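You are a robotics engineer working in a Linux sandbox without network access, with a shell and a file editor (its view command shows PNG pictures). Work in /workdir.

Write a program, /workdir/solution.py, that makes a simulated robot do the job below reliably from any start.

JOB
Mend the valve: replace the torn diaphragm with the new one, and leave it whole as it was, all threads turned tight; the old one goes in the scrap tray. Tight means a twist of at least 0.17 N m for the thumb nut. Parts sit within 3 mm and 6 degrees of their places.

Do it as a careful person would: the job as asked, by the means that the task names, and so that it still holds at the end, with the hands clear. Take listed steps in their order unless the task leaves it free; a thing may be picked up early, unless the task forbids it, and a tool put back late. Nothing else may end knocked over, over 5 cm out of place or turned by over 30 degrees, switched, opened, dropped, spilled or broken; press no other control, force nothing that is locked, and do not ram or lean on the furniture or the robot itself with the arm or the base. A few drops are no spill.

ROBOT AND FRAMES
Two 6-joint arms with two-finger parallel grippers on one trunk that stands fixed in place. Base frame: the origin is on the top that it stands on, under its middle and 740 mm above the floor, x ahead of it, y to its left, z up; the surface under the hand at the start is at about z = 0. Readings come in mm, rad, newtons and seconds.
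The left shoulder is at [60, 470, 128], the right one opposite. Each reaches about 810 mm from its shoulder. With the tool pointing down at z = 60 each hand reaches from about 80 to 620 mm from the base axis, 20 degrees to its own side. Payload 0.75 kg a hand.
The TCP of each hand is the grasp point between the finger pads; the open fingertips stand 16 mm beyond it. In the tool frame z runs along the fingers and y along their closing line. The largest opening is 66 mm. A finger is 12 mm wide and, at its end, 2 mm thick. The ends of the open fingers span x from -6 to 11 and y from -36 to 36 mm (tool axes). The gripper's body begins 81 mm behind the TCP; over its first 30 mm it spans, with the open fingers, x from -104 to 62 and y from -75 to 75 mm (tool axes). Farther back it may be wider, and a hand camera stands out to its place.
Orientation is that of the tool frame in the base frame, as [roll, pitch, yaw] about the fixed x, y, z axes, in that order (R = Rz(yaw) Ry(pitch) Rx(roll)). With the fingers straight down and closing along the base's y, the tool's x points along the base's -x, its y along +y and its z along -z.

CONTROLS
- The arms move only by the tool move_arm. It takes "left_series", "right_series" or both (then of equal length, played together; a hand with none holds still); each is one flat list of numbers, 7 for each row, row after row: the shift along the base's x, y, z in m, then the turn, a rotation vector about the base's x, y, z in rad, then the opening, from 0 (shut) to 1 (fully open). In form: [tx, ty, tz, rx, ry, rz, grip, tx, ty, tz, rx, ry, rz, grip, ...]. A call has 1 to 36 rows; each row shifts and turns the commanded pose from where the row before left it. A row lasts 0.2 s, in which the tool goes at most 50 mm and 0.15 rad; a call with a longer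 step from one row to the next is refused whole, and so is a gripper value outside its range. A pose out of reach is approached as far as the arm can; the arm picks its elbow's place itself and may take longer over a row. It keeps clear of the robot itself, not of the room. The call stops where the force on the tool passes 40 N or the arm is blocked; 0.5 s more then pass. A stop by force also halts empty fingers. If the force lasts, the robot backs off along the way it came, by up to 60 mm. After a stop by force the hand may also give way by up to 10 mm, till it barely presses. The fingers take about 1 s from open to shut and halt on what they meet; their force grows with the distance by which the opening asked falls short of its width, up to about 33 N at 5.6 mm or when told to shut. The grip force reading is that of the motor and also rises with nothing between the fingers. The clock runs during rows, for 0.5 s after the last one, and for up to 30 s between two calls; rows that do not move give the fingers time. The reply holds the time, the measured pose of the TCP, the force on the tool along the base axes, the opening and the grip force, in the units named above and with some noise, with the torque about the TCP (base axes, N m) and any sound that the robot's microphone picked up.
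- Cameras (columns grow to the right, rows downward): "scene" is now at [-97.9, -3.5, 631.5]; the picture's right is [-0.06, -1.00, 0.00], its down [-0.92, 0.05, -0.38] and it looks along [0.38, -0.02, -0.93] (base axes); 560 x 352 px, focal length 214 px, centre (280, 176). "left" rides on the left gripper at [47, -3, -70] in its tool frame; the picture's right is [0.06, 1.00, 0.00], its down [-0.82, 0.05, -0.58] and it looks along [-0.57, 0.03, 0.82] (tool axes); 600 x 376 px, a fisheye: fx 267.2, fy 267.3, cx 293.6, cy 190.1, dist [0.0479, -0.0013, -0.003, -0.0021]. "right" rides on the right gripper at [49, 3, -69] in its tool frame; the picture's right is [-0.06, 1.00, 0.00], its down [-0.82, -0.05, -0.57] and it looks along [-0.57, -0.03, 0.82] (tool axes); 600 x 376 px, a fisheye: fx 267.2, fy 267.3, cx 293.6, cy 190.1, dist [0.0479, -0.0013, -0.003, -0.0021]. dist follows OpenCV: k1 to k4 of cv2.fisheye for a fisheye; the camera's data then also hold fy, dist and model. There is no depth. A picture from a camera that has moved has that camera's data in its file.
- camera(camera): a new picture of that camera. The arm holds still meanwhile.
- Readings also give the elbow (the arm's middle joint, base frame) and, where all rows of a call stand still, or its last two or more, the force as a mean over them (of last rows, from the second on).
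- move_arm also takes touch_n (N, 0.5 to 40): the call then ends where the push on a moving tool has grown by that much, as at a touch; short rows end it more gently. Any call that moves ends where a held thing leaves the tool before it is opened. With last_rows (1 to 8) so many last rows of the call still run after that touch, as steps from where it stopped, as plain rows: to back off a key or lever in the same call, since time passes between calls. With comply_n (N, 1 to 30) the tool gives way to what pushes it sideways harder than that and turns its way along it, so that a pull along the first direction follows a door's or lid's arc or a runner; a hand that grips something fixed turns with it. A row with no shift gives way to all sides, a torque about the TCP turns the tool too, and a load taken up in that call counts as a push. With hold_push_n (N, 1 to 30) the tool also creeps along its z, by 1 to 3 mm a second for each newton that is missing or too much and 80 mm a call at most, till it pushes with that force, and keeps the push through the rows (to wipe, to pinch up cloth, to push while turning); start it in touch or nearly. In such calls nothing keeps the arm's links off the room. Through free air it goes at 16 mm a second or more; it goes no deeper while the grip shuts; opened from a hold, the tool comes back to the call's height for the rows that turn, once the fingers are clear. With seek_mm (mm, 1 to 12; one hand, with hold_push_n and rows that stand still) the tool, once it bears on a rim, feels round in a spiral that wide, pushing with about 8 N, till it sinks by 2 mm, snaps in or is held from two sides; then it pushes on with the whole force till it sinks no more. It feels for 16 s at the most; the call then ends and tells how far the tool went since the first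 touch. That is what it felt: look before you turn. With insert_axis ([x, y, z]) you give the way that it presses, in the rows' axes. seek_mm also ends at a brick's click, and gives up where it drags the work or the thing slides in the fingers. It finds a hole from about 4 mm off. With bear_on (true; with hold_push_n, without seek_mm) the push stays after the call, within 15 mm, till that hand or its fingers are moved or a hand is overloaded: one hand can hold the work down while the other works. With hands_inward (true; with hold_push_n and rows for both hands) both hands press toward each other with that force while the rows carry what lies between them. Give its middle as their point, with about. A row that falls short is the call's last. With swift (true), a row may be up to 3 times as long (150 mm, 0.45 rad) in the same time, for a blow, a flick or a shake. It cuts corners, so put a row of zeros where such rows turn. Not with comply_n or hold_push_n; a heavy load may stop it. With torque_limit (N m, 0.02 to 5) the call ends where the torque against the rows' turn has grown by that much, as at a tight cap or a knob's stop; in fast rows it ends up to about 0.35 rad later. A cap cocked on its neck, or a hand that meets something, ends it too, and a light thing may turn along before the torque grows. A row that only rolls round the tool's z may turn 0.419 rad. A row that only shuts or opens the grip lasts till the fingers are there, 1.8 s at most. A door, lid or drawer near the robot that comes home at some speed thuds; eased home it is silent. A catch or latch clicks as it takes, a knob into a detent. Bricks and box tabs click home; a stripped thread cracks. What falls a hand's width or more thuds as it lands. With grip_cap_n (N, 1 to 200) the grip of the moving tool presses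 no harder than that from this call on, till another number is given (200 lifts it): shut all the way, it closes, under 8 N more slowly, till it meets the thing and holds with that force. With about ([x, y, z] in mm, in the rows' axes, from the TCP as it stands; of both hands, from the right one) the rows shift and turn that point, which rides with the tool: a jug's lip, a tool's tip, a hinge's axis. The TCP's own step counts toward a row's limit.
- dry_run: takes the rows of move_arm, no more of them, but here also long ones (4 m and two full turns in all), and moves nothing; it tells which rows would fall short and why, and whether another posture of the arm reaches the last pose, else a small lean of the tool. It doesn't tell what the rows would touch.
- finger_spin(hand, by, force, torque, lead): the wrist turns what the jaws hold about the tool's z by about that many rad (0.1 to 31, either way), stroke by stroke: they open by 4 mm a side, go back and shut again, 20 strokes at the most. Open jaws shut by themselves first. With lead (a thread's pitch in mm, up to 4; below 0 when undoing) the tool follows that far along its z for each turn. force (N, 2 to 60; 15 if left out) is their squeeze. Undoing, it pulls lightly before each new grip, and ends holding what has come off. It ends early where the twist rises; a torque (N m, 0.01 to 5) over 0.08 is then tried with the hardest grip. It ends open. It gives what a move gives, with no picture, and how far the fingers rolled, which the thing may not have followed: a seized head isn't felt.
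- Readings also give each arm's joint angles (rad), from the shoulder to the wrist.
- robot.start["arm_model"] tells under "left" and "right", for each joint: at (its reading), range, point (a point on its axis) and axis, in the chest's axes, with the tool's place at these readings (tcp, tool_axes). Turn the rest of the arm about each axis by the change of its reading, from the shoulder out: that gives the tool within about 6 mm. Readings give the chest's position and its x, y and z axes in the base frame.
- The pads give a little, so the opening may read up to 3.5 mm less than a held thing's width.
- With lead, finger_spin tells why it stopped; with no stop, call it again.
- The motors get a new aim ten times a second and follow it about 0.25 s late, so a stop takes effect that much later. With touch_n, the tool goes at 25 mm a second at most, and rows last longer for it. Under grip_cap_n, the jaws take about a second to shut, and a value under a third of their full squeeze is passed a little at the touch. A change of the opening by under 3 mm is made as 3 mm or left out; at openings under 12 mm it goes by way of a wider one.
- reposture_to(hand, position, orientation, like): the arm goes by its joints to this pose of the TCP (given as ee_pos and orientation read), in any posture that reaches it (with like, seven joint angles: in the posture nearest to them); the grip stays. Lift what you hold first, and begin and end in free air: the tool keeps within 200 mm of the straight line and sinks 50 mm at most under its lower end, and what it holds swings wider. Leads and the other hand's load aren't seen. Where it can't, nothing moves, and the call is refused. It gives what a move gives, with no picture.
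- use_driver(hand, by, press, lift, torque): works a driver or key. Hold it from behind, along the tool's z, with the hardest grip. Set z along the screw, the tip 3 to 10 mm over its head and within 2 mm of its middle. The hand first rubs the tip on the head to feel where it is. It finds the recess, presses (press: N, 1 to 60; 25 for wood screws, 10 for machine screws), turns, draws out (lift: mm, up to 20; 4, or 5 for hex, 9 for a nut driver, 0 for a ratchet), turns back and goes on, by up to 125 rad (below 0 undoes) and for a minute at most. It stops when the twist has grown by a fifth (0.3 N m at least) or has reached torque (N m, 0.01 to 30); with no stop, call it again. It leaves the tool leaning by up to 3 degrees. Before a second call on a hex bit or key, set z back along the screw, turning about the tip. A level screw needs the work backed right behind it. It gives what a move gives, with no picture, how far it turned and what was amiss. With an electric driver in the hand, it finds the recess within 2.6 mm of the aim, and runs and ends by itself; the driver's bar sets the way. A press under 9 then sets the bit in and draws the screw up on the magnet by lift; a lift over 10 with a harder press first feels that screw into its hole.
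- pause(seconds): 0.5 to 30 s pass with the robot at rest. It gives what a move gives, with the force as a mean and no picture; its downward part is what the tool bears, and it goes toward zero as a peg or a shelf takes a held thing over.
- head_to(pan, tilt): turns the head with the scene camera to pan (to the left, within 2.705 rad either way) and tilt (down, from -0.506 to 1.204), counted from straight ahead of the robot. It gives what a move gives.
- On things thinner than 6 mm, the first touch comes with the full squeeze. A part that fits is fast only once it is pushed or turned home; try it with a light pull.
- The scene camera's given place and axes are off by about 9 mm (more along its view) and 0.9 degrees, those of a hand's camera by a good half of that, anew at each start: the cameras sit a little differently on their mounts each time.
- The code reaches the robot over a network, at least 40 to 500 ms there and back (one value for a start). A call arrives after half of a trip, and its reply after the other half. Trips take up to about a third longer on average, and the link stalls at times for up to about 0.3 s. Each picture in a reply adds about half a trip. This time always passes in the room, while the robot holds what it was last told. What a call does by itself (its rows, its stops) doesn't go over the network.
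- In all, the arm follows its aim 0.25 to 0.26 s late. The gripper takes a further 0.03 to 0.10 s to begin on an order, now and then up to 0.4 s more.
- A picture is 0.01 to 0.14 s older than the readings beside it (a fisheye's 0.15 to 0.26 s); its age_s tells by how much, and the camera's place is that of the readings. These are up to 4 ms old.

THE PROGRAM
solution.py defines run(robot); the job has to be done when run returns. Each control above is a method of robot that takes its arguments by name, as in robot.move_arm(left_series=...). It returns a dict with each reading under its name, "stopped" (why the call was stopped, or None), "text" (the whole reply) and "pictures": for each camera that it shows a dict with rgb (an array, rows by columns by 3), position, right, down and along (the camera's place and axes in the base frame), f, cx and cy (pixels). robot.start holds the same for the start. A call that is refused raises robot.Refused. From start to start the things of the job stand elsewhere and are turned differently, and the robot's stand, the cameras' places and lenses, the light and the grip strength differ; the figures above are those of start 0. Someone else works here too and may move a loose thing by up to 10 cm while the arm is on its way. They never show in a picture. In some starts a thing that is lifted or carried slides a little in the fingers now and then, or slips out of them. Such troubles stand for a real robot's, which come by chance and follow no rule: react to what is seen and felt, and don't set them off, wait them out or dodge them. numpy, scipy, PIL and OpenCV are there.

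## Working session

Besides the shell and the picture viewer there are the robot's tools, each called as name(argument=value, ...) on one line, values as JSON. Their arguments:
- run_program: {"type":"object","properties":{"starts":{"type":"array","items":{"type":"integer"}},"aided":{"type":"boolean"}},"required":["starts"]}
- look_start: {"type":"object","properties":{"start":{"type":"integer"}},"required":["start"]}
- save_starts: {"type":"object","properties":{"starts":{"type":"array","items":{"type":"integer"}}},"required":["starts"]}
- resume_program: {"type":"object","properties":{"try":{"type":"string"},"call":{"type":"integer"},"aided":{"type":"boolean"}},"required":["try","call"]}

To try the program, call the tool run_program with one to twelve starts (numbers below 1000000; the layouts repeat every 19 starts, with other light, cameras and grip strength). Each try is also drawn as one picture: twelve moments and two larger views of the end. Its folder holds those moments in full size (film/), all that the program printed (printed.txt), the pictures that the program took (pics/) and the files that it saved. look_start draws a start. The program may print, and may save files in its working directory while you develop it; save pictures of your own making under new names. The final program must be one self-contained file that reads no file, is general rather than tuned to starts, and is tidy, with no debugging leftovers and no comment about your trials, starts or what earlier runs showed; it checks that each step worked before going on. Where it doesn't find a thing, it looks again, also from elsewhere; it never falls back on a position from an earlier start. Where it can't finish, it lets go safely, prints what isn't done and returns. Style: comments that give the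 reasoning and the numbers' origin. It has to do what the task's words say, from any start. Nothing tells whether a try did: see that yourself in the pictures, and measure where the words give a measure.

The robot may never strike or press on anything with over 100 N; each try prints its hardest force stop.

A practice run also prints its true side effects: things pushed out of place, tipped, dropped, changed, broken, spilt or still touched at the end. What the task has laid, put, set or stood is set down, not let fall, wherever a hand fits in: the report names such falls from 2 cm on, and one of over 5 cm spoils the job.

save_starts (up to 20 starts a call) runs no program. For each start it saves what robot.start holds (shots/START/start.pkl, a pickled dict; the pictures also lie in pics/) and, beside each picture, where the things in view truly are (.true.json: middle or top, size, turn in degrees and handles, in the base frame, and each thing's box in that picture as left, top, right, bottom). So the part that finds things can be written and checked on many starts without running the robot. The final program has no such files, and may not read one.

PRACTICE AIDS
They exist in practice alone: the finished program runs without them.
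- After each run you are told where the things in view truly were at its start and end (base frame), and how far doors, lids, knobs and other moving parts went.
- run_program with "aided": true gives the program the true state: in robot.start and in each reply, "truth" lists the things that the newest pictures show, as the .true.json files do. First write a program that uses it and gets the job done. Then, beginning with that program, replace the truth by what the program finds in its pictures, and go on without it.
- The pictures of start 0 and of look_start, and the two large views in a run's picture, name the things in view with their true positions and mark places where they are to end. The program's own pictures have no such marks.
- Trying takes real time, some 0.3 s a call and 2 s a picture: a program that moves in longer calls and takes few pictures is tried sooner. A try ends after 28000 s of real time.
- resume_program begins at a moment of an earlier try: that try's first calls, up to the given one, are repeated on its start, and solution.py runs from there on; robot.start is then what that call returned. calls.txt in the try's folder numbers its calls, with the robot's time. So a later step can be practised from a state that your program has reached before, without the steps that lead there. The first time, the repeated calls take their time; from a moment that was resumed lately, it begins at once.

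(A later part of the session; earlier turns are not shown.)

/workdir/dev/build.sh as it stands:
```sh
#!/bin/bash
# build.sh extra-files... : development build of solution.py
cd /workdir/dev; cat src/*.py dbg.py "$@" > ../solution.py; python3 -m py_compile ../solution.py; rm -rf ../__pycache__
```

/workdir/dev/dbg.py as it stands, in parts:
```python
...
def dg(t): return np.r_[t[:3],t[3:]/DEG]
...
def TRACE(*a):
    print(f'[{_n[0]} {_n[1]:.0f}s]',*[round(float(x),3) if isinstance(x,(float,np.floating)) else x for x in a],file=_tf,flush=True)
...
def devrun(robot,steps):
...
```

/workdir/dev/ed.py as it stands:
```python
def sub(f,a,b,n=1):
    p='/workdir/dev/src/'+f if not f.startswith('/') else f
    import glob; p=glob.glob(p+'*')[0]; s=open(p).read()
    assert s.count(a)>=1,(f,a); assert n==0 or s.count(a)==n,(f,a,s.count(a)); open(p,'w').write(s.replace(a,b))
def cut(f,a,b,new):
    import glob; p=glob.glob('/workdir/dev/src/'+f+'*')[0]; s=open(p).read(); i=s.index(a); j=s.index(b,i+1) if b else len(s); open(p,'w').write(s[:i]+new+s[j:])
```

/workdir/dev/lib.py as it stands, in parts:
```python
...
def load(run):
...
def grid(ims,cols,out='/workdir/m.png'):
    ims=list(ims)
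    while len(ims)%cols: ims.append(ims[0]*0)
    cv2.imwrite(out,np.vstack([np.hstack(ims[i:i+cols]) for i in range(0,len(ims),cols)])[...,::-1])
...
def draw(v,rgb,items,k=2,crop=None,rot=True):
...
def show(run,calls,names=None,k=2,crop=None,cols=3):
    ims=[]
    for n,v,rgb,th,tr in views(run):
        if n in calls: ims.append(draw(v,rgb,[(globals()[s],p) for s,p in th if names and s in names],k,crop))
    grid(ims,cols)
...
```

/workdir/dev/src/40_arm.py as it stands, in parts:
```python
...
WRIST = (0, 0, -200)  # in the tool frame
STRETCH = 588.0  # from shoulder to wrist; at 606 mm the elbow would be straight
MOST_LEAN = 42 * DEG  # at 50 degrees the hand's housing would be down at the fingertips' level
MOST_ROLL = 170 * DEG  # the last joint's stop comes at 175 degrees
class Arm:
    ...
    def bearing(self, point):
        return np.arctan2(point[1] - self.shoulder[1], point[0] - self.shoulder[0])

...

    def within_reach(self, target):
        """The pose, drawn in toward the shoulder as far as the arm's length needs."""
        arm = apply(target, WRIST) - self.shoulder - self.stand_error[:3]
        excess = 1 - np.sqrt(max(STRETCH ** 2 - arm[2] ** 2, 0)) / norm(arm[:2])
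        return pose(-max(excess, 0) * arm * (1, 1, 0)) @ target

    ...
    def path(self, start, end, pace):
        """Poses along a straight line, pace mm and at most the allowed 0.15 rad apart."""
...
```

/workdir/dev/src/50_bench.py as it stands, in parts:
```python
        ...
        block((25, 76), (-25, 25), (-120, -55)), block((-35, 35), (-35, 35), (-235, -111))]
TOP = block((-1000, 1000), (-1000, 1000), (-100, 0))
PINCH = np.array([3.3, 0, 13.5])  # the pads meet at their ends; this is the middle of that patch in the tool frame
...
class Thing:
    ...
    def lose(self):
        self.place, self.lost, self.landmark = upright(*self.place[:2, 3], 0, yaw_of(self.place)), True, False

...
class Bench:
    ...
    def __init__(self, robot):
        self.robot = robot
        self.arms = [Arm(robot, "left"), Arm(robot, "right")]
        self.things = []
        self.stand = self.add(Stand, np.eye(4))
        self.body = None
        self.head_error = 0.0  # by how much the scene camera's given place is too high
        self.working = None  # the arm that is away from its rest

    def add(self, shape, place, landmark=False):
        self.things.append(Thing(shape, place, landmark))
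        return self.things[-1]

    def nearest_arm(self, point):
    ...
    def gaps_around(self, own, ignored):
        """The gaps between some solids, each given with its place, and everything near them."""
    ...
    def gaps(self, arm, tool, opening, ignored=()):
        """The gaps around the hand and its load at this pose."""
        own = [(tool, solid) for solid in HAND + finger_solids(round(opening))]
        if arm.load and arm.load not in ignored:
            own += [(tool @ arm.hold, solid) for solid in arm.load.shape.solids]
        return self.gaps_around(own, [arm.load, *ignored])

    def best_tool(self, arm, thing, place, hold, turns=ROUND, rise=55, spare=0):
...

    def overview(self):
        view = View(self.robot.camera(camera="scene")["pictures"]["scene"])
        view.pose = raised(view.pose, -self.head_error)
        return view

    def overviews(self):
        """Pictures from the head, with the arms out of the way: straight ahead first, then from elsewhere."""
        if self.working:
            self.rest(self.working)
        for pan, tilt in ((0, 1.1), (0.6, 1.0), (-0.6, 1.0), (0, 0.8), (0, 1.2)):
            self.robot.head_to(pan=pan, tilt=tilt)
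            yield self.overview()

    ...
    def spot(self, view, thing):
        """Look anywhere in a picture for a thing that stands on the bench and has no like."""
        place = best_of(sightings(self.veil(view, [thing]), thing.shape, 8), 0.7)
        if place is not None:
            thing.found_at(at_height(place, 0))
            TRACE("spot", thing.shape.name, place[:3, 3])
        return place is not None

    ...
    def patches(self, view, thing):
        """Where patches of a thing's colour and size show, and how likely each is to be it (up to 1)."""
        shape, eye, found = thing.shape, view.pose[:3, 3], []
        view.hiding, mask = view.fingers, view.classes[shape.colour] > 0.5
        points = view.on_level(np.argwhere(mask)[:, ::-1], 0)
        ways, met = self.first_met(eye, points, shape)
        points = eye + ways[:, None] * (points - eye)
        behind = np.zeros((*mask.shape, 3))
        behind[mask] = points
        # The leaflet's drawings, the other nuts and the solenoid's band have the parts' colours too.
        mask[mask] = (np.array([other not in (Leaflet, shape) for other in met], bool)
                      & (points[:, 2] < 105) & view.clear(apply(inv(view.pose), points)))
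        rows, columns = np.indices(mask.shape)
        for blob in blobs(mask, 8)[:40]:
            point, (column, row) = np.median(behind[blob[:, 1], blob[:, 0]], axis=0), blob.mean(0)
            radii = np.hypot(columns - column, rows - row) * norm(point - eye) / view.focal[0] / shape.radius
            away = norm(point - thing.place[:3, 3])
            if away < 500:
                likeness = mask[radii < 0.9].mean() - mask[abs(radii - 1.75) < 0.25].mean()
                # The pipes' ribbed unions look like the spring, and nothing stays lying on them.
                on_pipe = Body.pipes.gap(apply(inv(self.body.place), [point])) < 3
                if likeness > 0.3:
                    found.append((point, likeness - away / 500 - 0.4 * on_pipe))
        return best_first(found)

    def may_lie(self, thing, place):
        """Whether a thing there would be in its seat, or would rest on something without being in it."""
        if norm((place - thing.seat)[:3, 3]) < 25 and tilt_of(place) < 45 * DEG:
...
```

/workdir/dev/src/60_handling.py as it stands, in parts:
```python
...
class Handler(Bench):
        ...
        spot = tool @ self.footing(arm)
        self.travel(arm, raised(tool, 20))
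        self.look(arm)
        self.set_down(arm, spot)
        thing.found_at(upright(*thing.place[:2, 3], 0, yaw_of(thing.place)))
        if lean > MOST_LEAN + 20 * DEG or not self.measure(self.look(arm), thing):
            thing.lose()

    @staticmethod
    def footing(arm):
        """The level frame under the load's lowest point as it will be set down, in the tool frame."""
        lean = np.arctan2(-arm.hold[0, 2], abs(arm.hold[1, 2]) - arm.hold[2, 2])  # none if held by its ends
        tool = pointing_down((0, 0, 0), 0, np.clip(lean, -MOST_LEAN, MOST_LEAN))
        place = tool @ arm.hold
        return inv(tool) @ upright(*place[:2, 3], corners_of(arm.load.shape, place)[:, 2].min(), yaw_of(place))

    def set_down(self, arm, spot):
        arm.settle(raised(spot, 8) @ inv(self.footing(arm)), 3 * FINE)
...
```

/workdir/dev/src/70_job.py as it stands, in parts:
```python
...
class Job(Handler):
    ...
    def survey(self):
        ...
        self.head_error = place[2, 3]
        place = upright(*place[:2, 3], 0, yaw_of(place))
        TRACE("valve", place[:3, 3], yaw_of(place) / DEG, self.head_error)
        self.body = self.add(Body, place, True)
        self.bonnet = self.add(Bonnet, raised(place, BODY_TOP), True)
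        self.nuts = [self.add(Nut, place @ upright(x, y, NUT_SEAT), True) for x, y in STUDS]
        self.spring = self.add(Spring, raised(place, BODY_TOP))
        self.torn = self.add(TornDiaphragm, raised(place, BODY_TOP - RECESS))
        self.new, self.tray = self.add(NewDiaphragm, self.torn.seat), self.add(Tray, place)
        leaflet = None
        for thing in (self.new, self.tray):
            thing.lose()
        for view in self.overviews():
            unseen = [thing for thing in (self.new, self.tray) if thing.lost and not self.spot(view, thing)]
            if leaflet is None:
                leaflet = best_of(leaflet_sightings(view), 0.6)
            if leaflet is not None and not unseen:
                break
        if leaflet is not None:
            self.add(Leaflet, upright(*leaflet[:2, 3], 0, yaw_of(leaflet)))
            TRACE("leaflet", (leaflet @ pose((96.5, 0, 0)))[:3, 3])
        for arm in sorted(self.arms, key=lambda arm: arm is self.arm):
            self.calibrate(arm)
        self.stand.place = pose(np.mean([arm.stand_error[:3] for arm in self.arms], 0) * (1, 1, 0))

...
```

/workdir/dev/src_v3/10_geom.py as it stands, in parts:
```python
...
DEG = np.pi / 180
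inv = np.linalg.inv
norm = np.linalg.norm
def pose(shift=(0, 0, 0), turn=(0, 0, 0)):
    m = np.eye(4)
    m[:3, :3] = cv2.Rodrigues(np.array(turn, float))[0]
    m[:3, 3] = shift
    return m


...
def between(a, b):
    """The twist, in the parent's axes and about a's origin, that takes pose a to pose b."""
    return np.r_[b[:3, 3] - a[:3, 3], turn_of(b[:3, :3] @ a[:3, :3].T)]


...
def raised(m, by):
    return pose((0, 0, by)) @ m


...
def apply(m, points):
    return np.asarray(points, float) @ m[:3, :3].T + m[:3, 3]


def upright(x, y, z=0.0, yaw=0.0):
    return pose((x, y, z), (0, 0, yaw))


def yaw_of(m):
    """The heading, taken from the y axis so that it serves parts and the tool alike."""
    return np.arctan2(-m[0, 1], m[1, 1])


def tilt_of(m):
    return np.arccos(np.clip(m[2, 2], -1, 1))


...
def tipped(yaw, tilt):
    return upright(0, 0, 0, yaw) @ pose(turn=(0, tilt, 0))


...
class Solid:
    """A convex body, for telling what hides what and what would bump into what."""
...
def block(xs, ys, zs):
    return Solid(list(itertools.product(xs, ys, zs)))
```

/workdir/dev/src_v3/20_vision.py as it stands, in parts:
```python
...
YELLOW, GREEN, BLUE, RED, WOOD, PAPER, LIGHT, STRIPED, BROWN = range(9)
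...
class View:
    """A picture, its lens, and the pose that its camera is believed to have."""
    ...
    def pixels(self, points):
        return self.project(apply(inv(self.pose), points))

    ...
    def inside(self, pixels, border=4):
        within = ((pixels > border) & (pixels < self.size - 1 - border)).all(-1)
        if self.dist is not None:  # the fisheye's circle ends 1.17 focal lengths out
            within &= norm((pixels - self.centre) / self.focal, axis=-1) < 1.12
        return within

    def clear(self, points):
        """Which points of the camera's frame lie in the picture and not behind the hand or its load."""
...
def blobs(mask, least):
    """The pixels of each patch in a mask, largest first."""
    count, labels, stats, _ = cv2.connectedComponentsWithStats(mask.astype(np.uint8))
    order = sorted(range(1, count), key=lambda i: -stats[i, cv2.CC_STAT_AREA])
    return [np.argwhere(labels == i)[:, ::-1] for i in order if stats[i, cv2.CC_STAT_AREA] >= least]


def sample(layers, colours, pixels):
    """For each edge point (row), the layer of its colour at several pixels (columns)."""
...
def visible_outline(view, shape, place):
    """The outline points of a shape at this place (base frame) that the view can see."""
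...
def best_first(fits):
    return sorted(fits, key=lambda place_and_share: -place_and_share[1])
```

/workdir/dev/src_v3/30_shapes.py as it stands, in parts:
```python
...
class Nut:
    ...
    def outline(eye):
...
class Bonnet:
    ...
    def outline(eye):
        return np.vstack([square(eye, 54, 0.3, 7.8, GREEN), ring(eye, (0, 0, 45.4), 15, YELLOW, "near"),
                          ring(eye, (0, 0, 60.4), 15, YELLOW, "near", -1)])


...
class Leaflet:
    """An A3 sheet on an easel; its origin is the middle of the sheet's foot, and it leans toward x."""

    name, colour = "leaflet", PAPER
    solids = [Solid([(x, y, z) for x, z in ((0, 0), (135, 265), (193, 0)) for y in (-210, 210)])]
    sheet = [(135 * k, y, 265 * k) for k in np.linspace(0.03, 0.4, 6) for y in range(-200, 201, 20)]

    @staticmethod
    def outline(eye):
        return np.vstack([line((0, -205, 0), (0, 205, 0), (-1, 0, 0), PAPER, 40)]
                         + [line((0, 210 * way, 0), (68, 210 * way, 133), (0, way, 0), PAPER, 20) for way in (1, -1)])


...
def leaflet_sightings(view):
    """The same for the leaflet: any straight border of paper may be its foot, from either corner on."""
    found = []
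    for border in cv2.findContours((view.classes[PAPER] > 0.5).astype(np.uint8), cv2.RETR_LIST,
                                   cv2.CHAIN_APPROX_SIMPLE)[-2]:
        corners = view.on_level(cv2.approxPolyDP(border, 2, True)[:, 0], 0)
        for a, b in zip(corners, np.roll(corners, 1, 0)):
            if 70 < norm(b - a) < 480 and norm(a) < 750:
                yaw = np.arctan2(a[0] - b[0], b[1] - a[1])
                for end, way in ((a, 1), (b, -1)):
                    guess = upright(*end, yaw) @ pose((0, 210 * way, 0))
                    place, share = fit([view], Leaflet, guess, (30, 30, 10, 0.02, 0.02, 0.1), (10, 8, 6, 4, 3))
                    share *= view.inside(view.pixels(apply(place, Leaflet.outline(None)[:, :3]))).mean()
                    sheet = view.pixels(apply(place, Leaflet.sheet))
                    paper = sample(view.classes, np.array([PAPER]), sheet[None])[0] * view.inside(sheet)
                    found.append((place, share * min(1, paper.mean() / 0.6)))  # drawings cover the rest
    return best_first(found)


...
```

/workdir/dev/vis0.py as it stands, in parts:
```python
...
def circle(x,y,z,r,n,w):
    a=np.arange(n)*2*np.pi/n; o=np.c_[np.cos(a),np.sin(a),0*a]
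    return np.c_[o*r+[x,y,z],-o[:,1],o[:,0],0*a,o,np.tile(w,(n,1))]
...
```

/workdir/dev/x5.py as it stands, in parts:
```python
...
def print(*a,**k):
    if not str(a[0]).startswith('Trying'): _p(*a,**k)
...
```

View /workdir/m.png

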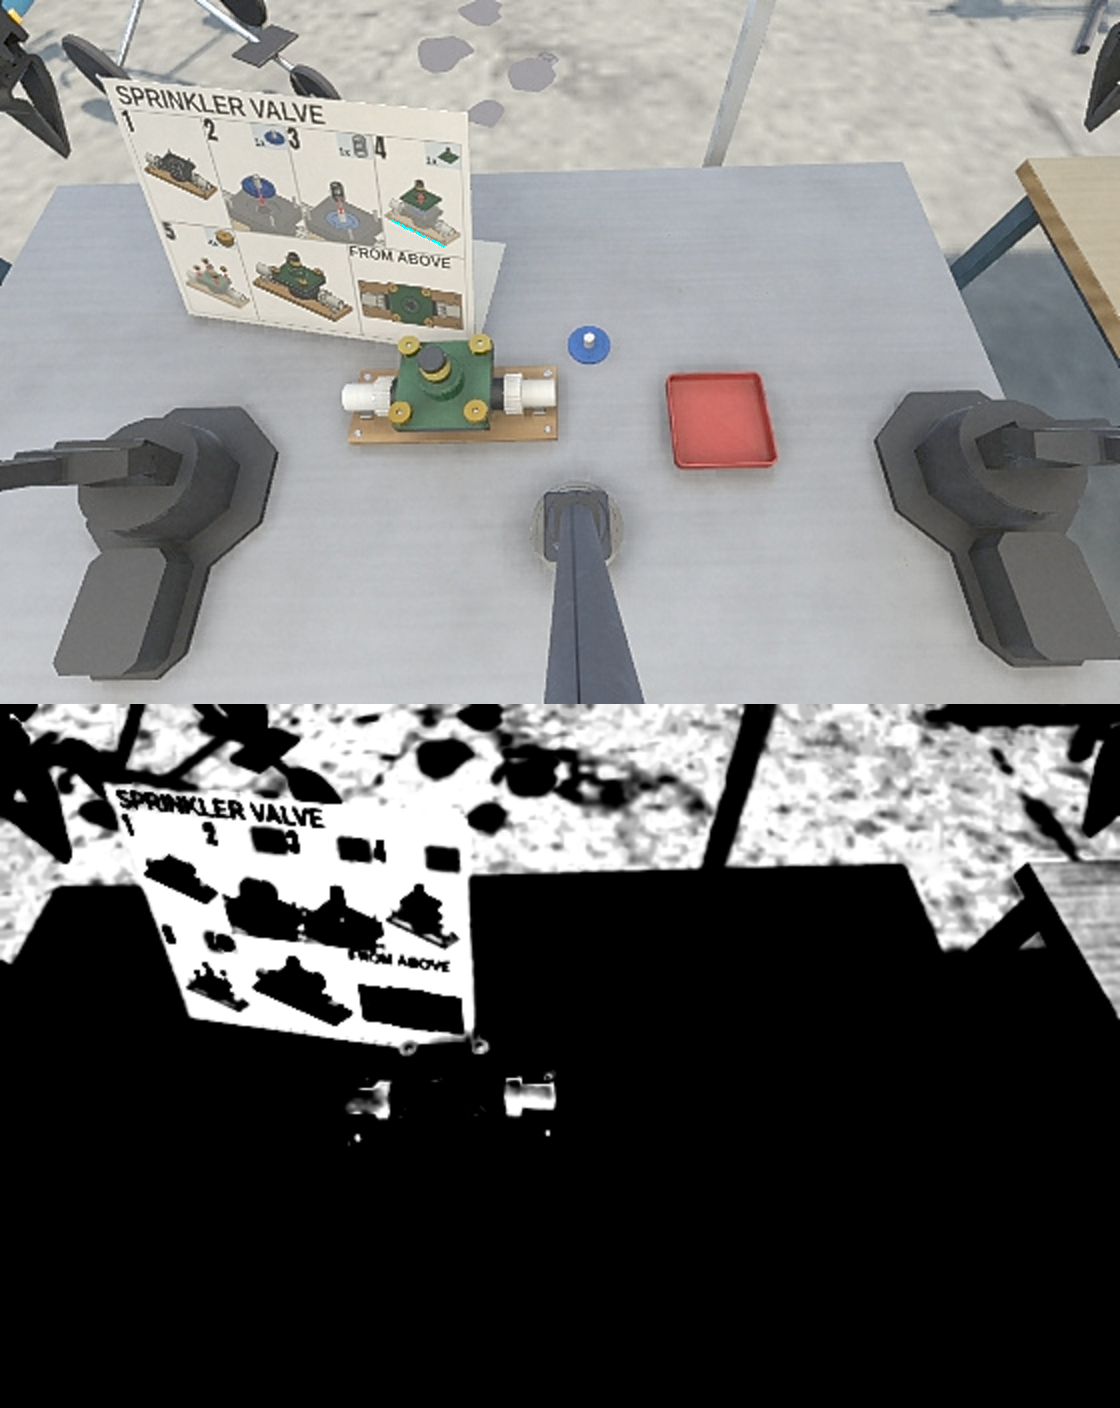

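save_starts(starts=[100,101,102,103,104,105,106,107,108,109,110,111,112,113,114,115,116,117,118,128])

```text
shots/100: start.pkl, pics/000_scene.true.json, pics/000_right.true.json, pics/000_left.true.json
shots/101: start.pkl, pics/000_scene.true.json, pics/000_right.true.json, pics/000_left.true.json
shots/102: start.pkl, pics/000_scene.true.json, pics/000_right.true.json, pics/000_left.true.json
shots/103: start.pkl, pics/000_scene.true.json, pics/000_right.true.json, pics/000_left.true.json
shots/104: start.pkl, pics/000_scene.true.json, pics/000_right.true.json, pics/000_left.true.json
shots/105: start.pkl, pics/000_scene.true.json, pics/000_right.true.json, pics/000_left.true.json
shots/106: start.pkl, pics/000_scene.true.json, pics/000_right.true.json, pics/000_left.true.json
shots/107: start.pkl, pics/000_scene.true.json, pics/000_right.true.json, pics/000_left.true.json
shots/108: start.pkl, pics/000_scene.true.json, pics/000_right.true.json, pics/000_left.true.json
shots/109: start.pkl, pics/000_scene.true.json, pics/000_right.true.json, pics/000_left.true.json
shots/110: start.pkl, pics/000_scene.true.json, pics/000_right.true.json, pics/000_left.true.json
shots/111: start.pkl, pics/000_scene.true.json, pics/000_right.true.json, pics/000_left.true.json
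shots/112: start.pkl, pics/000_scene.true.json, pics/000_right.true.json, pics/000_left.true.json
shots/113: start.pkl, pics/000_scene.true.json, pics/000_right.true.json, pics/000_left.true.json
shots/114: start.pkl, pics/000_scene.true.json, pics/000_right.true.json, pics/000_left.true.json
shots/115: start.pkl, pics/000_scene.true.json, pics/000_right.true.json, pics/000_left.true.json
shots/116: start.pkl, pics/000_scene.true.json, pics/000_right.true.json, pics/000_left.true.json
shots/117: start.pkl, pics/000_scene.true.json, pics/000_right.true.json, pics/000_left.true.json
shots/118: start.pkl, pics/000_scene.true.json, pics/000_right.true.json, pics/000_left.true.json
shots/128: start.pkl, pics/000_scene.true.json, pics/000_right.true.json, pics/000_left.true.json
```

save_starts(starts=[119,120,121,122,123,124,125,126,127,129,130,131,132,133,134,135,136,137,147,155])

```text
shots/119: start.pkl, pics/000_scene.true.json, pics/000_right.true.json, pics/000_left.true.json
shots/120: start.pkl, pics/000_scene.true.json, pics/000_right.true.json, pics/000_left.true.json
shots/121: start.pkl, pics/000_scene.true.json, pics/000_right.true.json, pics/000_left.true.json
shots/122: start.pkl, pics/000_scene.true.json, pics/000_right.true.json, pics/000_left.true.json
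shots/123: start.pkl, pics/000_scene.true.json, pics/000_right.true.json, pics/000_left.true.json
shots/124: start.pkl, pics/000_scene.true.json, pics/000_right.true.json, pics/000_left.true.json
shots/125: start.pkl, pics/000_scene.true.json, pics/000_right.true.json, pics/000_left.true.json
shots/126: start.pkl, pics/000_scene.true.json, pics/000_right.true.json, pics/000_left.true.json
shots/127: start.pkl, pics/000_scene.true.json, pics/000_right.true.json, pics/000_left.true.json
shots/129: start.pkl, pics/000_scene.true.json, pics/000_right.true.json, pics/000_left.true.json
shots/130: start.pkl, pics/000_scene.true.json, pics/000_right.true.json, pics/000_left.true.json
shots/131: start.pkl, pics/000_scene.true.json, pics/000_right.true.json, pics/000_left.true.json
shots/132: start.pkl, pics/000_scene.true.json, pics/000_right.true.json, pics/000_left.true.json
shots/133: start.pkl, pics/000_scene.true.json, pics/000_right.true.json, pics/000_left.true.json
shots/134: start.pkl, pics/000_scene.true.json, pics/000_right.true.json, pics/000_left.true.json
shots/135: start.pkl, pics/000_scene.true.json, pics/000_right.true.json, pics/000_left.true.json
shots/136: start.pkl, pics/000_scene.true.json, pics/000_right.true.json, pics/000_left.true.json
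shots/137: start.pkl, pics/000_scene.true.json, pics/000_right.true.json, pics/000_left.true.json
shots/147: start.pkl, pics/000_scene.true.json, pics/000_right.true.json, pics/000_left.true.json
shots/155: start.pkl, pics/000_scene.true.json, pics/000_right.true.json, pics/000_left.true.json
```

```bash
cd /workdir/dev && cat > t17.py <<'E'
from lib import *
import os
LEAF={}
def truth(s):
    T=json.load(open(f'/workdir/shots/{s}/pics/000_scene.true.json')); return T if isinstance(T,list) else T['things']
S=sorted(int(x) for x in os.listdir('/workdir/shots'))
for s in S:
    for t in truth(s):
        if t['name']=='leaflet': LEAF[s%19]=t
def cases():
    for s in S:
        if os.path.exists(f'/workdir/shots/{s}/start.pkl'): yield f's{s}',s,pickle.load(open(f'/workdir/shots/{s}/start.pkl','rb'))['pictures']['scene']
    for r in sorted(glob.glob('/workdir/runs/0[23]*')):
        if os.path.exists(r+'/log.pkl') and int(r.split('/')[-1][:3])>=29:
            f=open(r+'/log.pkl','rb')
            for _ in range(24):
                e=pickle.load(f)
                if e[1]=='camera' and e[2]['camera']=='scene' and e[0]>8:
                    d=e[3]['pictures']['scene']
                    if d['rgb'].ndim<3: d['rgb']=cv2.imdecode(d['rgb'],1)[...,::-1]
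                    yield r.split('/')[-1]+f':{e[0]}',int(r.split('start')[1]),d
if __name__=='__main__':
  print(LEAF.get(3),LEAF[0]); out=[]
  for n,s,d in cases():
    v=View(d); F=leaflet_sightings(v); c=np.array(LEAF.get(s%19,{'centre':[-185,-124,0]})['centre'][:2])
    err=lambda p:norm((p@pose((96.5,0,0)))[:2,3]-c)
    good=[(round(float(sh),2),round(err(p))) for p,sh in F if err(p)<50][:1]; bad=[round(float(sh),2) for p,sh in F if err(p)>=50][:1]
    out.append(f"{n} {good and good[0]} {bad and bad[0]}"+(' !!!' if bad and (not good or bad[0]>good[0][0]) and bad[0]>0.35 else ''))
  print(' | '.join(out))
E
cat > e1.py <<'E'
from ed import *
sub('30',"""share *= view.inside(view.pixels(apply(place, Leaflet.outline(None)[:, :3]))).mean()""","""share *= len(visible_outline(view, Leaflet, place)) / len(Leaflet.outline(None))""")
E
python3 e1.py; time python3 t17.py
```

```text
None {'name': 'leaflet', 'centre': [495.0, 97.0, 133.0], 'size': [420.0, 193.0, 265.0], 'yaw': -92.0, 'tilt': 0, 'foot_top_z': [0.0, 265.0], 'box': [250, 27, 447, 185]}
s0 (1.0, 5) 0.5 | s1 (0.99, 5) 0.4 | s2 (1.0, 7) 0.47 | s3 (0.25, 12) 0.44 !!! | s4 (0.69, 13) 0.46 | s5 (1.0, 21) 0.5 | s6 (1.0, 12) 0.62 | s7 (1.0, 17) 0.54 | s8 (1.0, 6) 0.51 | s9 (1.0, 12) 0.77 | s10 (1.0, 8) 0.55 | s11 (0.96, 15) 0.36 | s12 (1.0, 6) 0.59 | s13 (0.82, 7) 0.41 | s14 (0.82, 13) 0.62 | s15 (1.0, 27) 0.47 | s16 (0.99, 19) 0.56 | s17 (0.81, 26) 0.6 | s18 (1.0, 11) 0.66 | s100 (1.0, 2) 0.56 | s101 (1.0, 5) 0.57 | s102 (1.0, 13) 0.61 | s103 (1.0, 7) 0.73 | s104 (1.0, 16) 0.5 | s105 (1.0, 11) 0.82 | s106 (0.99, 14) 0.39 | s107 (1.0, 3) 0.56 | s108 (0.85, 6) 0.69 | s109 (0.68, 23) 0.54 | s110 (0.81, 19) 0.36 | s111 (1.0, 13) 0.68 | s112 (0.95, 17) 0.62 | s113 (0.99, 4) 0.66 | s114 (0.95, 12) 0.67 | s115 (0.97, 11) 0.4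 | s116 (1.0, 10) 0.64 | s117 (0.68, 6) 0.38 | s118 (0.71, 1) 0.64 | s119 (1.0, 17) 0.57 | s120 (0.97, 28) 0.64 | s121 (0.99, 9) 0.69 | s122 (1.0, 8) 0.49 | s123 (1.0, 19) 0.59 | s124 (1.0, 8) 0.72 | s125 (0.95, 10) 0.51 | s126 (1.0, 26) 0.65 | s127 (0.81, 16) 0.57 | s128 (0.81, 19) 0.57 | s129 (0.97, 2) 0.47 | s130 (1.0, 14) 0.53 | s131 (0.99, 13) 0.62 | s132 (0.57, 10) 0.51 | s133 (1.0, 12) 0.51 | s134 (0.89, 23) 0.41 | s135 (1.0, 17) 0.6 | s136 (0.88, 10) 0.46 | s137 (0.66, 16) 0.65 | s147 (0.68, 37) 0.62 | s155 (0.85, 15) 0.41 | 029_start13:10 (0.84, 7) 0.47 | 029_start15:9 (1.0, 26) 0.5 | 029_start15:11 (1.0, 26) 0.5 | 029_start16:10 (0.99, 18) 0.68 | 029_start17:10 (0.81, 26) 0.62 | 029_start18:10 (1.0, 11) 0.6 | 029_start30:10 (1.0, 13) 0.44 | 030_start10:10 (1.0, 7) 0.58 | 030_start12:10 (1.0, 5) 0.57 | 030_start41:10 (0.46, 2) 0.24 | 030_start41:12 [] [] | 030_start41:14 (0.37, 3) 0.46 !!! | 030_start41:16 [] 0.04 | 030_start41:18 (0.85, 2) 0.35 | 030_start47:9 (1.0, 13) 0.64 | 030_start47:11 (1.0, 13) 0.64 | 031_start25:10 (1.0, 21) 0.51 | 031_start33:10 (0.65, 30) 0.64 | 031_start41:10 (0.46, 2) 0.24 | 031_start41:12 [] [] | 031_start41:14 (0.38, 3) 0.49 !!! | 031_start41:16 [] 0.04 | 031_start41:18 (0.86, 2) 0.45 | 031_start60:10 (0.83, 12) 0.42
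real	0m9.287s
user	0m9.331s
sys	0m0.108s
```

```bash
cd /workdir/dev && cat > e1.py <<'E'
from ed import *
cut('30',"                    share *= len(visible_outline","    return best_first(found)\n\n\ndef best_of","""                    share *= len(visible_outline(view, Leaflet, place)) / len(Leaflet.outline(None))
                    # Drawings cover up to 0.4 of the sheet.
                    found.append((place, share * (min(1, paper(place, Leaflet.sheet) / 0.6) - paper(place, Leaflet.apron))))
""")
sub('30','''from either corner on."""
    found = []
''','''from either corner on."""
    def paper(place, points):
        pixels = view.pixels(apply(place, points))
        return (sample(view.classes, np.array([PAPER]), pixels[None])[0] * view.inside(pixels)).mean()

    found = []
''')
sub('30',"""for y in range(-200, 201, 20)]
""","""for y in range(-200, 201, 20)]
    apron = [(x, y, 0) for x in (-12, -24) for y in range(-200, 201, 20)]  # the bench just in front of it
""")
E
python3 e1.py; cat > t18.py <<'E'
from t17 import *
G=[];B=[];M=[]
for n,s,d in cases():
    v=View(d)
    if len(sys.argv)>1:
        v.shades[PAPER]=eval(sys.argv[1],dict(v=v,np=np,P=v.shades[PAPER],C=v.classes[PAPER],RB=v.shades[WOOD]))
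    F=leaflet_sightings(v); c=np.array(LEAF.get(s%19,{'centre':[-185,-124,0]})['centre'][:2])
    err=lambda p:norm((p@pose((96.5,0,0)))[:2,3]-c)
    g=max([(sh,err(p)) for p,sh in F if err(p)<50],default=(0,0)); b=max([sh for p,sh in F if err(p)>=50],default=0)
    B.append(b)
    if s%19!=3: G.append(g); M.append((round(float(g[0]-b),2),n))
G=np.array(G); print('good',np.sort(G[:,0])[:12],'bad',np.sort(B)[-8:],'err',G[:,1].mean(),G[:,1].max(),sorted(M)[:4])
E
python3 t18.py; python3 t18.py 'P+0.3*C'; python3 t18.py '0.5*C';  python3 t18.py 'P+np.clip(RB,0,.25)*2'
```

```text
good [0.57 0.65 0.66 0.67 0.68 0.69 0.7  0.77 0.77 0.79 0.8  0.81] bad [0.66 0.66 0.67 0.67 0.68 0.68 0.69 0.69] err 13.85275753884853 37.352333942671265 [(0.08, '031_start33:10'), (0.1, 's137'), (0.11, 's108'), (0.16, 's118')]
good [0.57 0.66 0.67 0.7  0.71 0.76 0.77 0.77 0.81 0.81 0.82 0.83] bad [0.66 0.66 0.66 0.68 0.69 0.7  0.71 0.71] err 13.114262290423454 29.78478952549804 [(0.1, 's128'), (0.11, '029_start16:10'), (0.12, 's118'), (0.14, 's109')]
good [0.47 0.58 0.72 0.74 0.75 0.79 0.8  0.8  0.82 0.83 0.84 0.85] bad [0.6  0.61 0.61 0.62 0.62 0.64 0.64 0.64] err 13.44848498473956 40.67978029047561 [(0.2, 's109'), (0.21, 's128'), (0.22, '031_start33:10'), (0.24, 's113')]
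good [0.58 0.67 0.67 0.68 0.77 0.77 0.78 0.79 0.81 0.81 0.81 0.81] bad [0.64 0.65 0.65 0.65 0.66 0.68 0.69 0.71] err 13.107492482546903 29.2038327812759 [(0.12, 's109'), (0.15, 's118'), (0.16, 's14'), (0.19, 's108')]
```

```bash
cd /workdir/dev && cat > t19.py <<'E'
from t17 import *
ims=[]
for n,s,d in cases():
    if n not in sys.argv[1:]: continue
    v=View(d)
    F=leaflet_sightings(v); c=np.array(LEAF.get(s%19,{'centre':[-185,-124,0]})['centre'][:2])
    err=lambda p:norm((p@pose((96.5,0,0)))[:2,3]-c)
    g=[p for p,sh in F if err(p)<50][0]; b=[p for p,sh in F if err(p)>=50][0]
    print(n,dg(between(g,b)),g[2,3],tilt_of(g)/DEG)
    im=draw(v,d['rgb'],[(Leaflet,g)],1,rot=False)
    for a in v.pixels(apply(b,Leaflet.outline(None)[:,:3])): cv2.circle(im,tuple(int(x) for x in a),0,(255,0,0),-1)
    ims.append(im[:260,:460])
grid(ims,3)
E
python3 t19.py s137 s108 s109 s118 s132 029_start16:10
```

```text
s108 [ 278.   -411.09   -1.91   -2.17   -0.96    4.46] 8.800192653237227 2.7578712009395545
s109 [ 306.23 -344.82  -16.03   -1.42   -1.67   10.04] 7.412670875522275 2.377704932771546
s118 [186.11 307.93 -13.49  -2.86   0.95 -56.49] 7.074026001228818 2.4201611048777276
s132 [240.39 180.21 -10.21   0.2   -1.52  98.32] 8.944587633773832 1.064748045735887
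s137 [196.97 309.46   9.12  -1.04  -0.7  -56.94] -3.9898738011727883 2.142733773773886
029_start16:10 [ 232.69 -416.13  -11.86   -1.36   -0.83   -1.69] 13.129022774095823 1.1792524071551447
```

View /workdir/m.png

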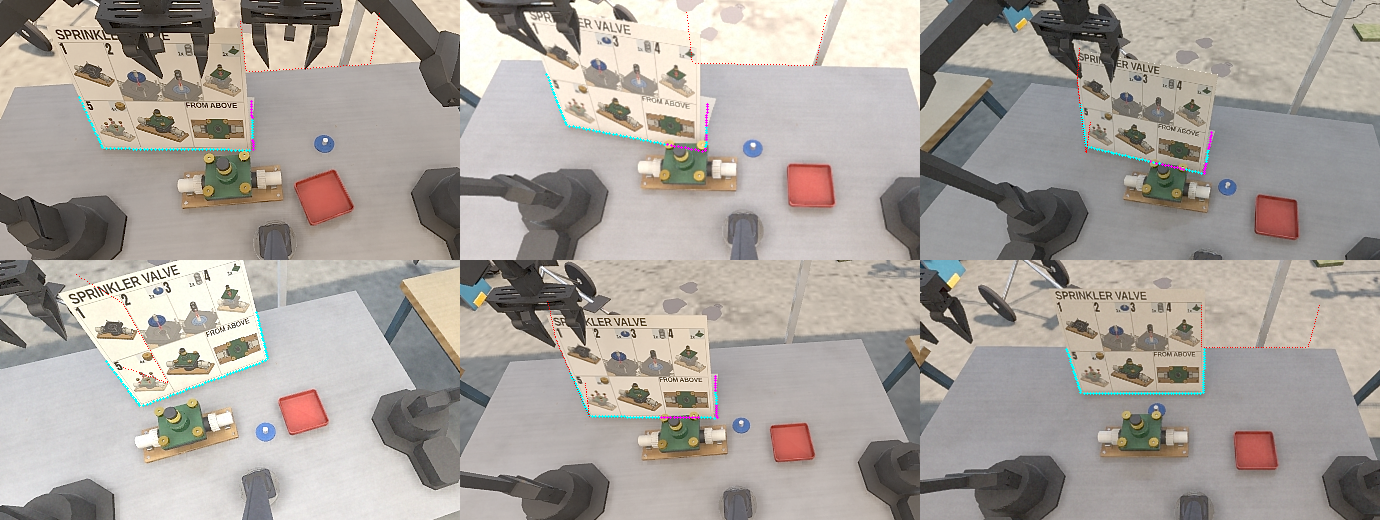

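```bash
cd /workdir/dev && cat > t20.py <<'E'
from t17 import *
K,Y=np.meshgrid(np.linspace(1,0,149),np.linspace(210,-210,211),indexing='ij'); P=np.stack([135*K,Y,265*K],-1); A=[];R=[]
for n,s,d in cases():
    v=View(d); F=leaflet_sightings(v)
    if F and F[0][1]>0.55:
        px=v.pixels(apply(F[0][0],P)).astype(np.float32); A.append(cv2.remap(v.classes[GREEN],px,None,1)); R.append(cv2.remap(np.ascontiguousarray(d['rgb']),px,None,1))
A=np.array(A); m=np.percentile(A,4,axis=0)
for b in blobs(m>.5,10): print(len(b),K[b[:,1],b[:,0]].mean(),Y[b[:,1],b[:,0]].mean(),np.ptp(K[b[:,1],b[:,0]]),np.ptp(Y[b[:,1],b[:,0]]))
g=lambda a:np.repeat((a*255).astype(np.uint8)[...,None],3,2)
grid([cv2.resize(x,None,fx=2,fy=2) for x in(np.mean(R,0).astype(np.uint8),g(A.mean(0)),g(m))],3)
E
python3 t20.py
```

```text
26 0.28352390852390846 41.38461538461539 0.027027027027027084 10.0
```

View /workdir/m.png

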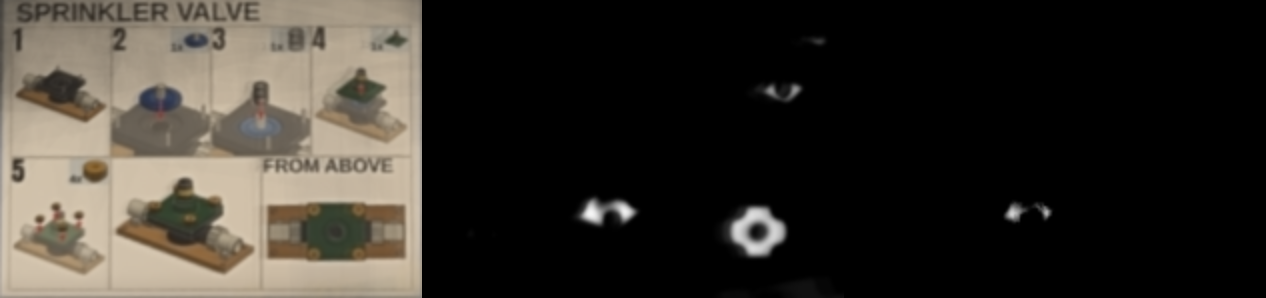

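```bash
cd /workdir/dev && cat > e1.py <<'E'
from ed import *
cut('30',"                    # Drawings cover up","    return best_first(found)\n\n\ndef best_of","""                    found.append((place, share * (paper(place, Leaflet.blank) - paper(place, Leaflet.drawings))))
""")
cut('30',"    sheet = [(135","\n    @staticmethod","""    # Points on the lower part of the sheet: on bare paper, and on its two large drawings.
    blank = [(135 * k, y, 265 * k) for k in (0.06, 0.38) for y in (-170, -130, -90, -50, -20, 70, 160)]
    drawings = [(135 * k, y, 265 * k) for k in (0.2, 0.27) for y in (-145, -125, -105, 15, 30, 45)]
""")
E
python3 e1.py; python3 t18.py; python3 t18.py 'P+0.3*C'; python3 t17.py | tr '|' '\n' | grep -E "s3 |s117|s136|s155|start41|start60" | tr '\n' '|'
```

```text
good [0.54 0.6  0.61 0.62 0.66 0.68 0.68 0.75 0.77 0.77 0.81 0.81] bad [0.32 0.33 0.34 0.35 0.36 0.38 0.39 0.39] err 13.845863102347872 37.352333942671265 [(0.43, 's147'), (0.44, '031_start33:10'), (0.46, 's132'), (0.47, 's109')]
good [0.54 0.63 0.65 0.66 0.7  0.75 0.76 0.77 0.79 0.79 0.82 0.84] bad [0.35 0.35 0.36 0.37 0.37 0.38 0.42 0.71] err 13.105894364268433 29.787393187396933 [(0.04, 's128'), (0.43, 's132'), (0.44, 's110'), (0.45, 's109')]
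 s3 (0.22, 12) 0.1 | s117 (0.43, 6) 0.23 | s136 (0.53, 10) 0.07 | s155 (0.63, 15) 0.32 | 030_start41:10 (0.25, 2) 0.1 | 030_start41:12 [] [] | 030_start41:14 (0.24, 3) 0.2 | 030_start41:16 [] 0.04 | 030_start41:18 (0.62, 2) 0.15 | 031_start41:10 (0.25, 2) 0.1 | 031_start41:12 [] [] | 031_start41:14 (0.24, 3) 0.2 | 031_start41:16 [] 0.05 | 031_start41:18 (0.63, 2) 0.34 | 031_start60:10 (0.6, 12) 0.18|
```

```bash
cd /workdir/dev && cat > t16.py <<'E'
from lib import *
show('031_start33',[469,473,477,479,505,507],k=1)
E
python3 t16.py
```

```text
(no output)
```

View /workdir/m.png

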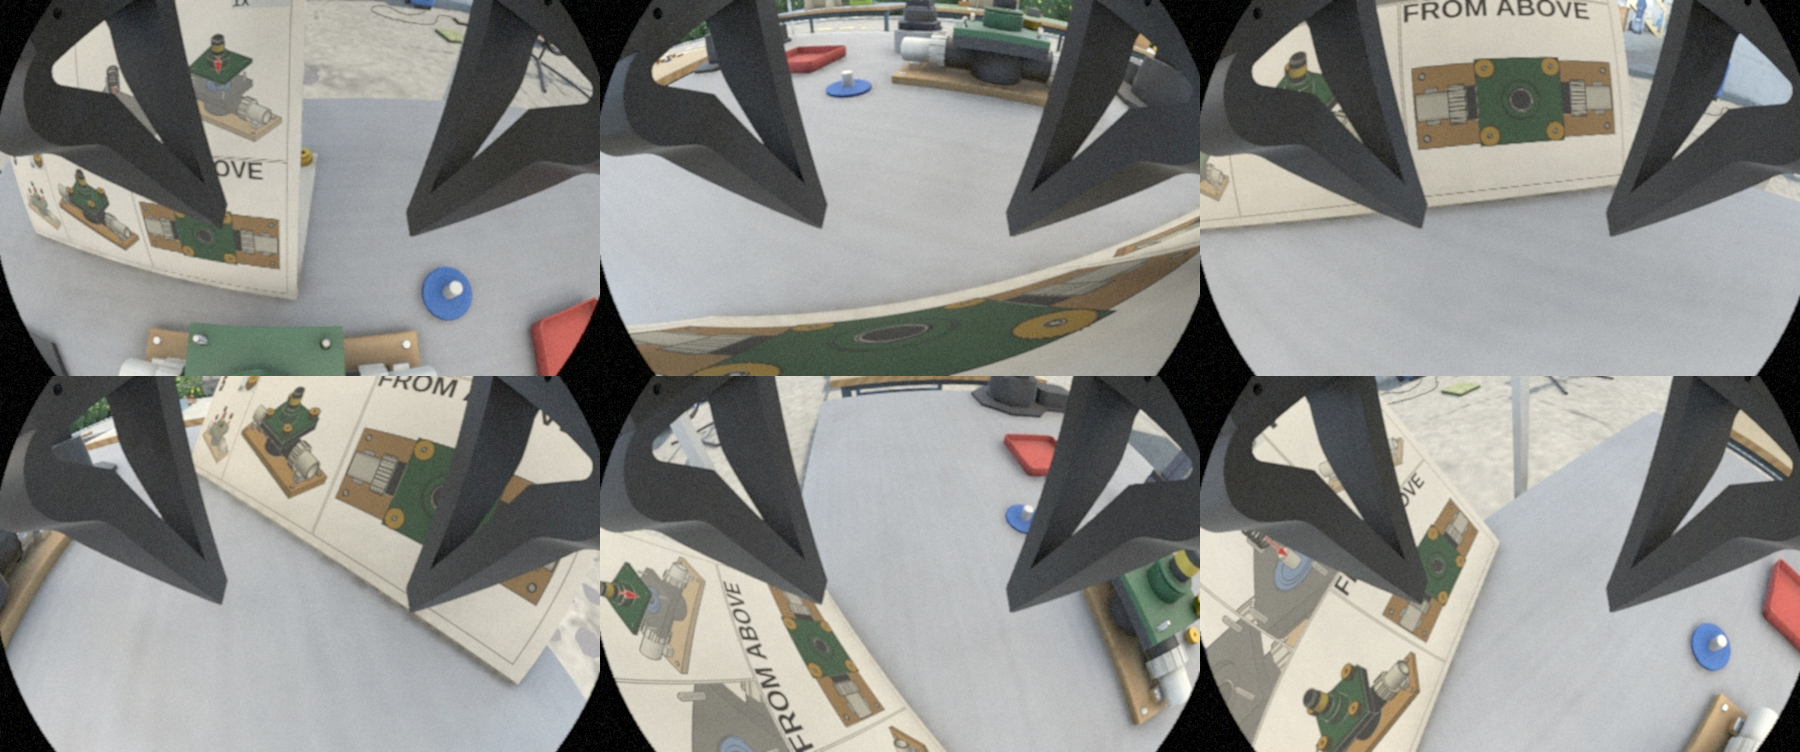

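```bash
cd /workdir/dev && cat > t16.py <<'E'
from t17 import *
C=[]
for s in S:
    if not os.path.exists(f'/workdir/shots/{s}/start.pkl') or s%19==3: continue
    st=pickle.load(open(f'/workdir/shots/{s}/start.pkl','rb')); t=LEAF[s%19]; P=upright(*t['centre'][:2],0,(t['yaw']+90)*DEG)@pose((-96.5,0,0))
    for c in('left','right'):
        d=st['pictures'][c]; e=apply(inv(P),d['position']); v=View(d); px=v.pixels(apply(P,[(150,-200,100),(150,0,100)]))
        if v.inside(px).all(): C.append(((e[0]-e[2]*135/265)/norm(e),s,c,d['rgb']))
C.sort(key=lambda c:-c[0]); print([c[:3] for c in C[:4]])
grid([br(c[3])[::-1,::-1] for c in C[:4]],2)
E
python3 t16.py
```

```text
[(np.float64(-0.26754720840056284), 10, 'right'), (np.float64(-0.2676506559202475), 124, 'right'), (np.float64(-0.26832049943777425), 105, 'right'), (np.float64(-0.34823454628456113), 8, 'right')]
```

View /workdir/m.png

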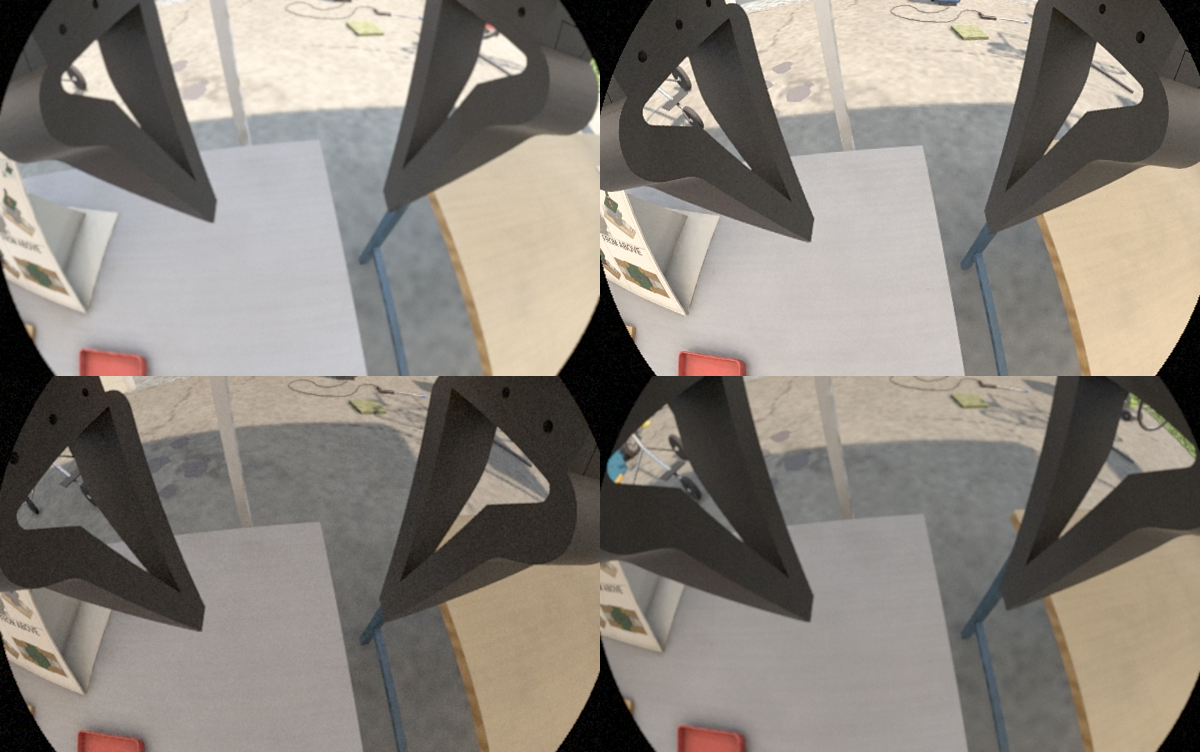

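```bash
cd /workdir/dev && cat > e1.py <<'E'
from ed import *
sub('30',"""    solids = [Solid([(x, y, z) for x, z in ((0, 0), (135, 265), (193, 0)) for y in (-210, 210)])]
""","""    solids = [Solid([(x, y, z) for x, z in ((0, 0), (135, 265), (138, 0)) for y in (-210, 210)]),
              block((0, 193), (-210, 210), (0, 3))]
""")
sub('40',"""STRETCH = 588.0  # from shoulder to wrist; at 606 mm the elbow would be straight
""","""LIMB = 303.0  # the length of the upper arm, and of the forearm
STRETCH = 2 * LIMB - 18  # from shoulder to wrist, with the elbow still a little bent
""")
sub('40',"""    def within_reach(self, target):""","""    def forearm(self, tool):
        \"\"\"The frame at the wrist whose x points away from the elbow.\"\"\"
        wrist = apply(tool, WRIST)
        arm = wrist - self.shoulder
        slope = np.arccos(min(norm(arm) / (2 * LIMB), 1)) - np.arctan2(arm[2], norm(arm[:2]))
        return pose(wrist) @ tipped(self.bearing(wrist), slope)

    def within_reach(self, target):""")
sub('50',"""TOP = block(""","""FOREARM = block((-LIMB, 0), (-35, 35), (-30, 30))
TOP = block(""")
sub('50',"""        \"\"\"The gaps around the hand and its load at this pose.\"\"\"""","""        \"\"\"The gaps around the hand, its load and the forearm at this pose.\"\"\"""")
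sub('50',"""        return self.gaps_around(own, [arm.load, *ignored])
""","""        return np.concatenate([self.gaps_around(solids, [arm.load, *ignored])
                               for solids in (own, [(arm.forearm(tool), FOREARM)])])
""")
sub('50',"""        self.body = None
""","""        self.body = None
        self.leaflet = self.add(Leaflet)
        self.leaflet_share = 0.45  # of its best sighting so far; other straight borders get up to 0.4
""")
sub('50',"""    def add(self, shape, place, landmark=False):
        self.things.append(Thing(shape, place, landmark))
        return self.things[-1]
""","""    def add(self, shape, place=None, landmark=False):
        self.things.append(Thing(shape, np.eye(4) if place is None else place, landmark))
        self.things[-1].lost = place is None
        return self.things[-1]
""")
sub('50',"""        view.pose = raised(view.pose, -self.head_error)
        return view
""","""        view.pose = raised(view.pose, -self.head_error)
        for place, share in leaflet_sightings(view)[:1]:
            TRACE("leaflet", (place @ pose((96.5, 0, 0)))[:3, 3], share)
            if share > min(self.leaflet_share, 0.85):
                self.leaflet.place, self.leaflet.lost = upright(*place[:2, 3], 0, yaw_of(place)), False
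                self.leaflet_share = share
        return view
""")
sub('50',"""    def overview(self):
""","""    def overview(self):
        \"\"\"A picture from the head. Each one renews the leaflet's place, as the arms have to keep clear of it.\"\"\"
""")
sub('50',"""        mask[mask] = (np.array([other not in (Leaflet, shape) for other in met], bool)
                      & (points[:, 2] < 105) & view.clear(apply(inv(view.pose), points)))
""","""        highest = np.array([{Leaflet: 5, shape: -np.inf}.get(other, 105) for other in met])
        mask[mask] = (points[:, 2] < highest) & view.clear(apply(inv(view.pose), points))
""")
cut('70',"        self.new, self.tray = self.add(NewDiaphragm","        for arm in sorted(self.arms, key","""        self.new, self.tray = self.add(NewDiaphragm), self.add(Tray)
        self.new.seat = self.torn.seat
        for view in self.overviews():
            unseen = [thing for thing in (self.new, self.tray) if thing.lost and not self.spot(view, thing)]
            if self.leaflet_share > 0.75 and not unseen:
                break
""")
E
python3 e1.py; cat > x7.py <<'E'
def run(robot): devrun(robot,lambda job:[])
E
./build.sh x7.py; grep -n "lost" src/70_job.py
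```

```text
39:            unseen = [thing for thing in (self.new, self.tray) if thing.lost and not self.spot(view, thing)]
186:        if thing.lost:
288:                if thing.lost:
```

```bash
cd /workdir/dev && cat > e1.py <<'E'
from ed import *
sub('50',"""    def add(self, shape, place=None, landmark=False):
        self.things.append(Thing(shape, np.eye(4) if place is None else place, landmark))
        self.things[-1].lost = place is None
        return self.things[-1]
""","""    def add(self, shape, place, landmark=False):
        self.things.append(Thing(shape, place, landmark))
        return self.things[-1]
""")
sub('50',"""        self.leaflet = self.add(Leaflet)
""","""        self.leaflet = self.add(Leaflet, np.eye(4))
        self.leaflet.lose()
""")
sub('70',"""        self.new, self.tray = self.add(NewDiaphragm), self.add(Tray)
        self.new.seat = self.torn.seat
""","""        self.new, self.tray = self.add(NewDiaphragm, self.torn.seat), self.add(Tray, place)
        for thing in (self.new, self.tray):
            thing.lose()
""")
E
python3 e1.py; ./build.sh x7.py
```

```text
(no output)
```

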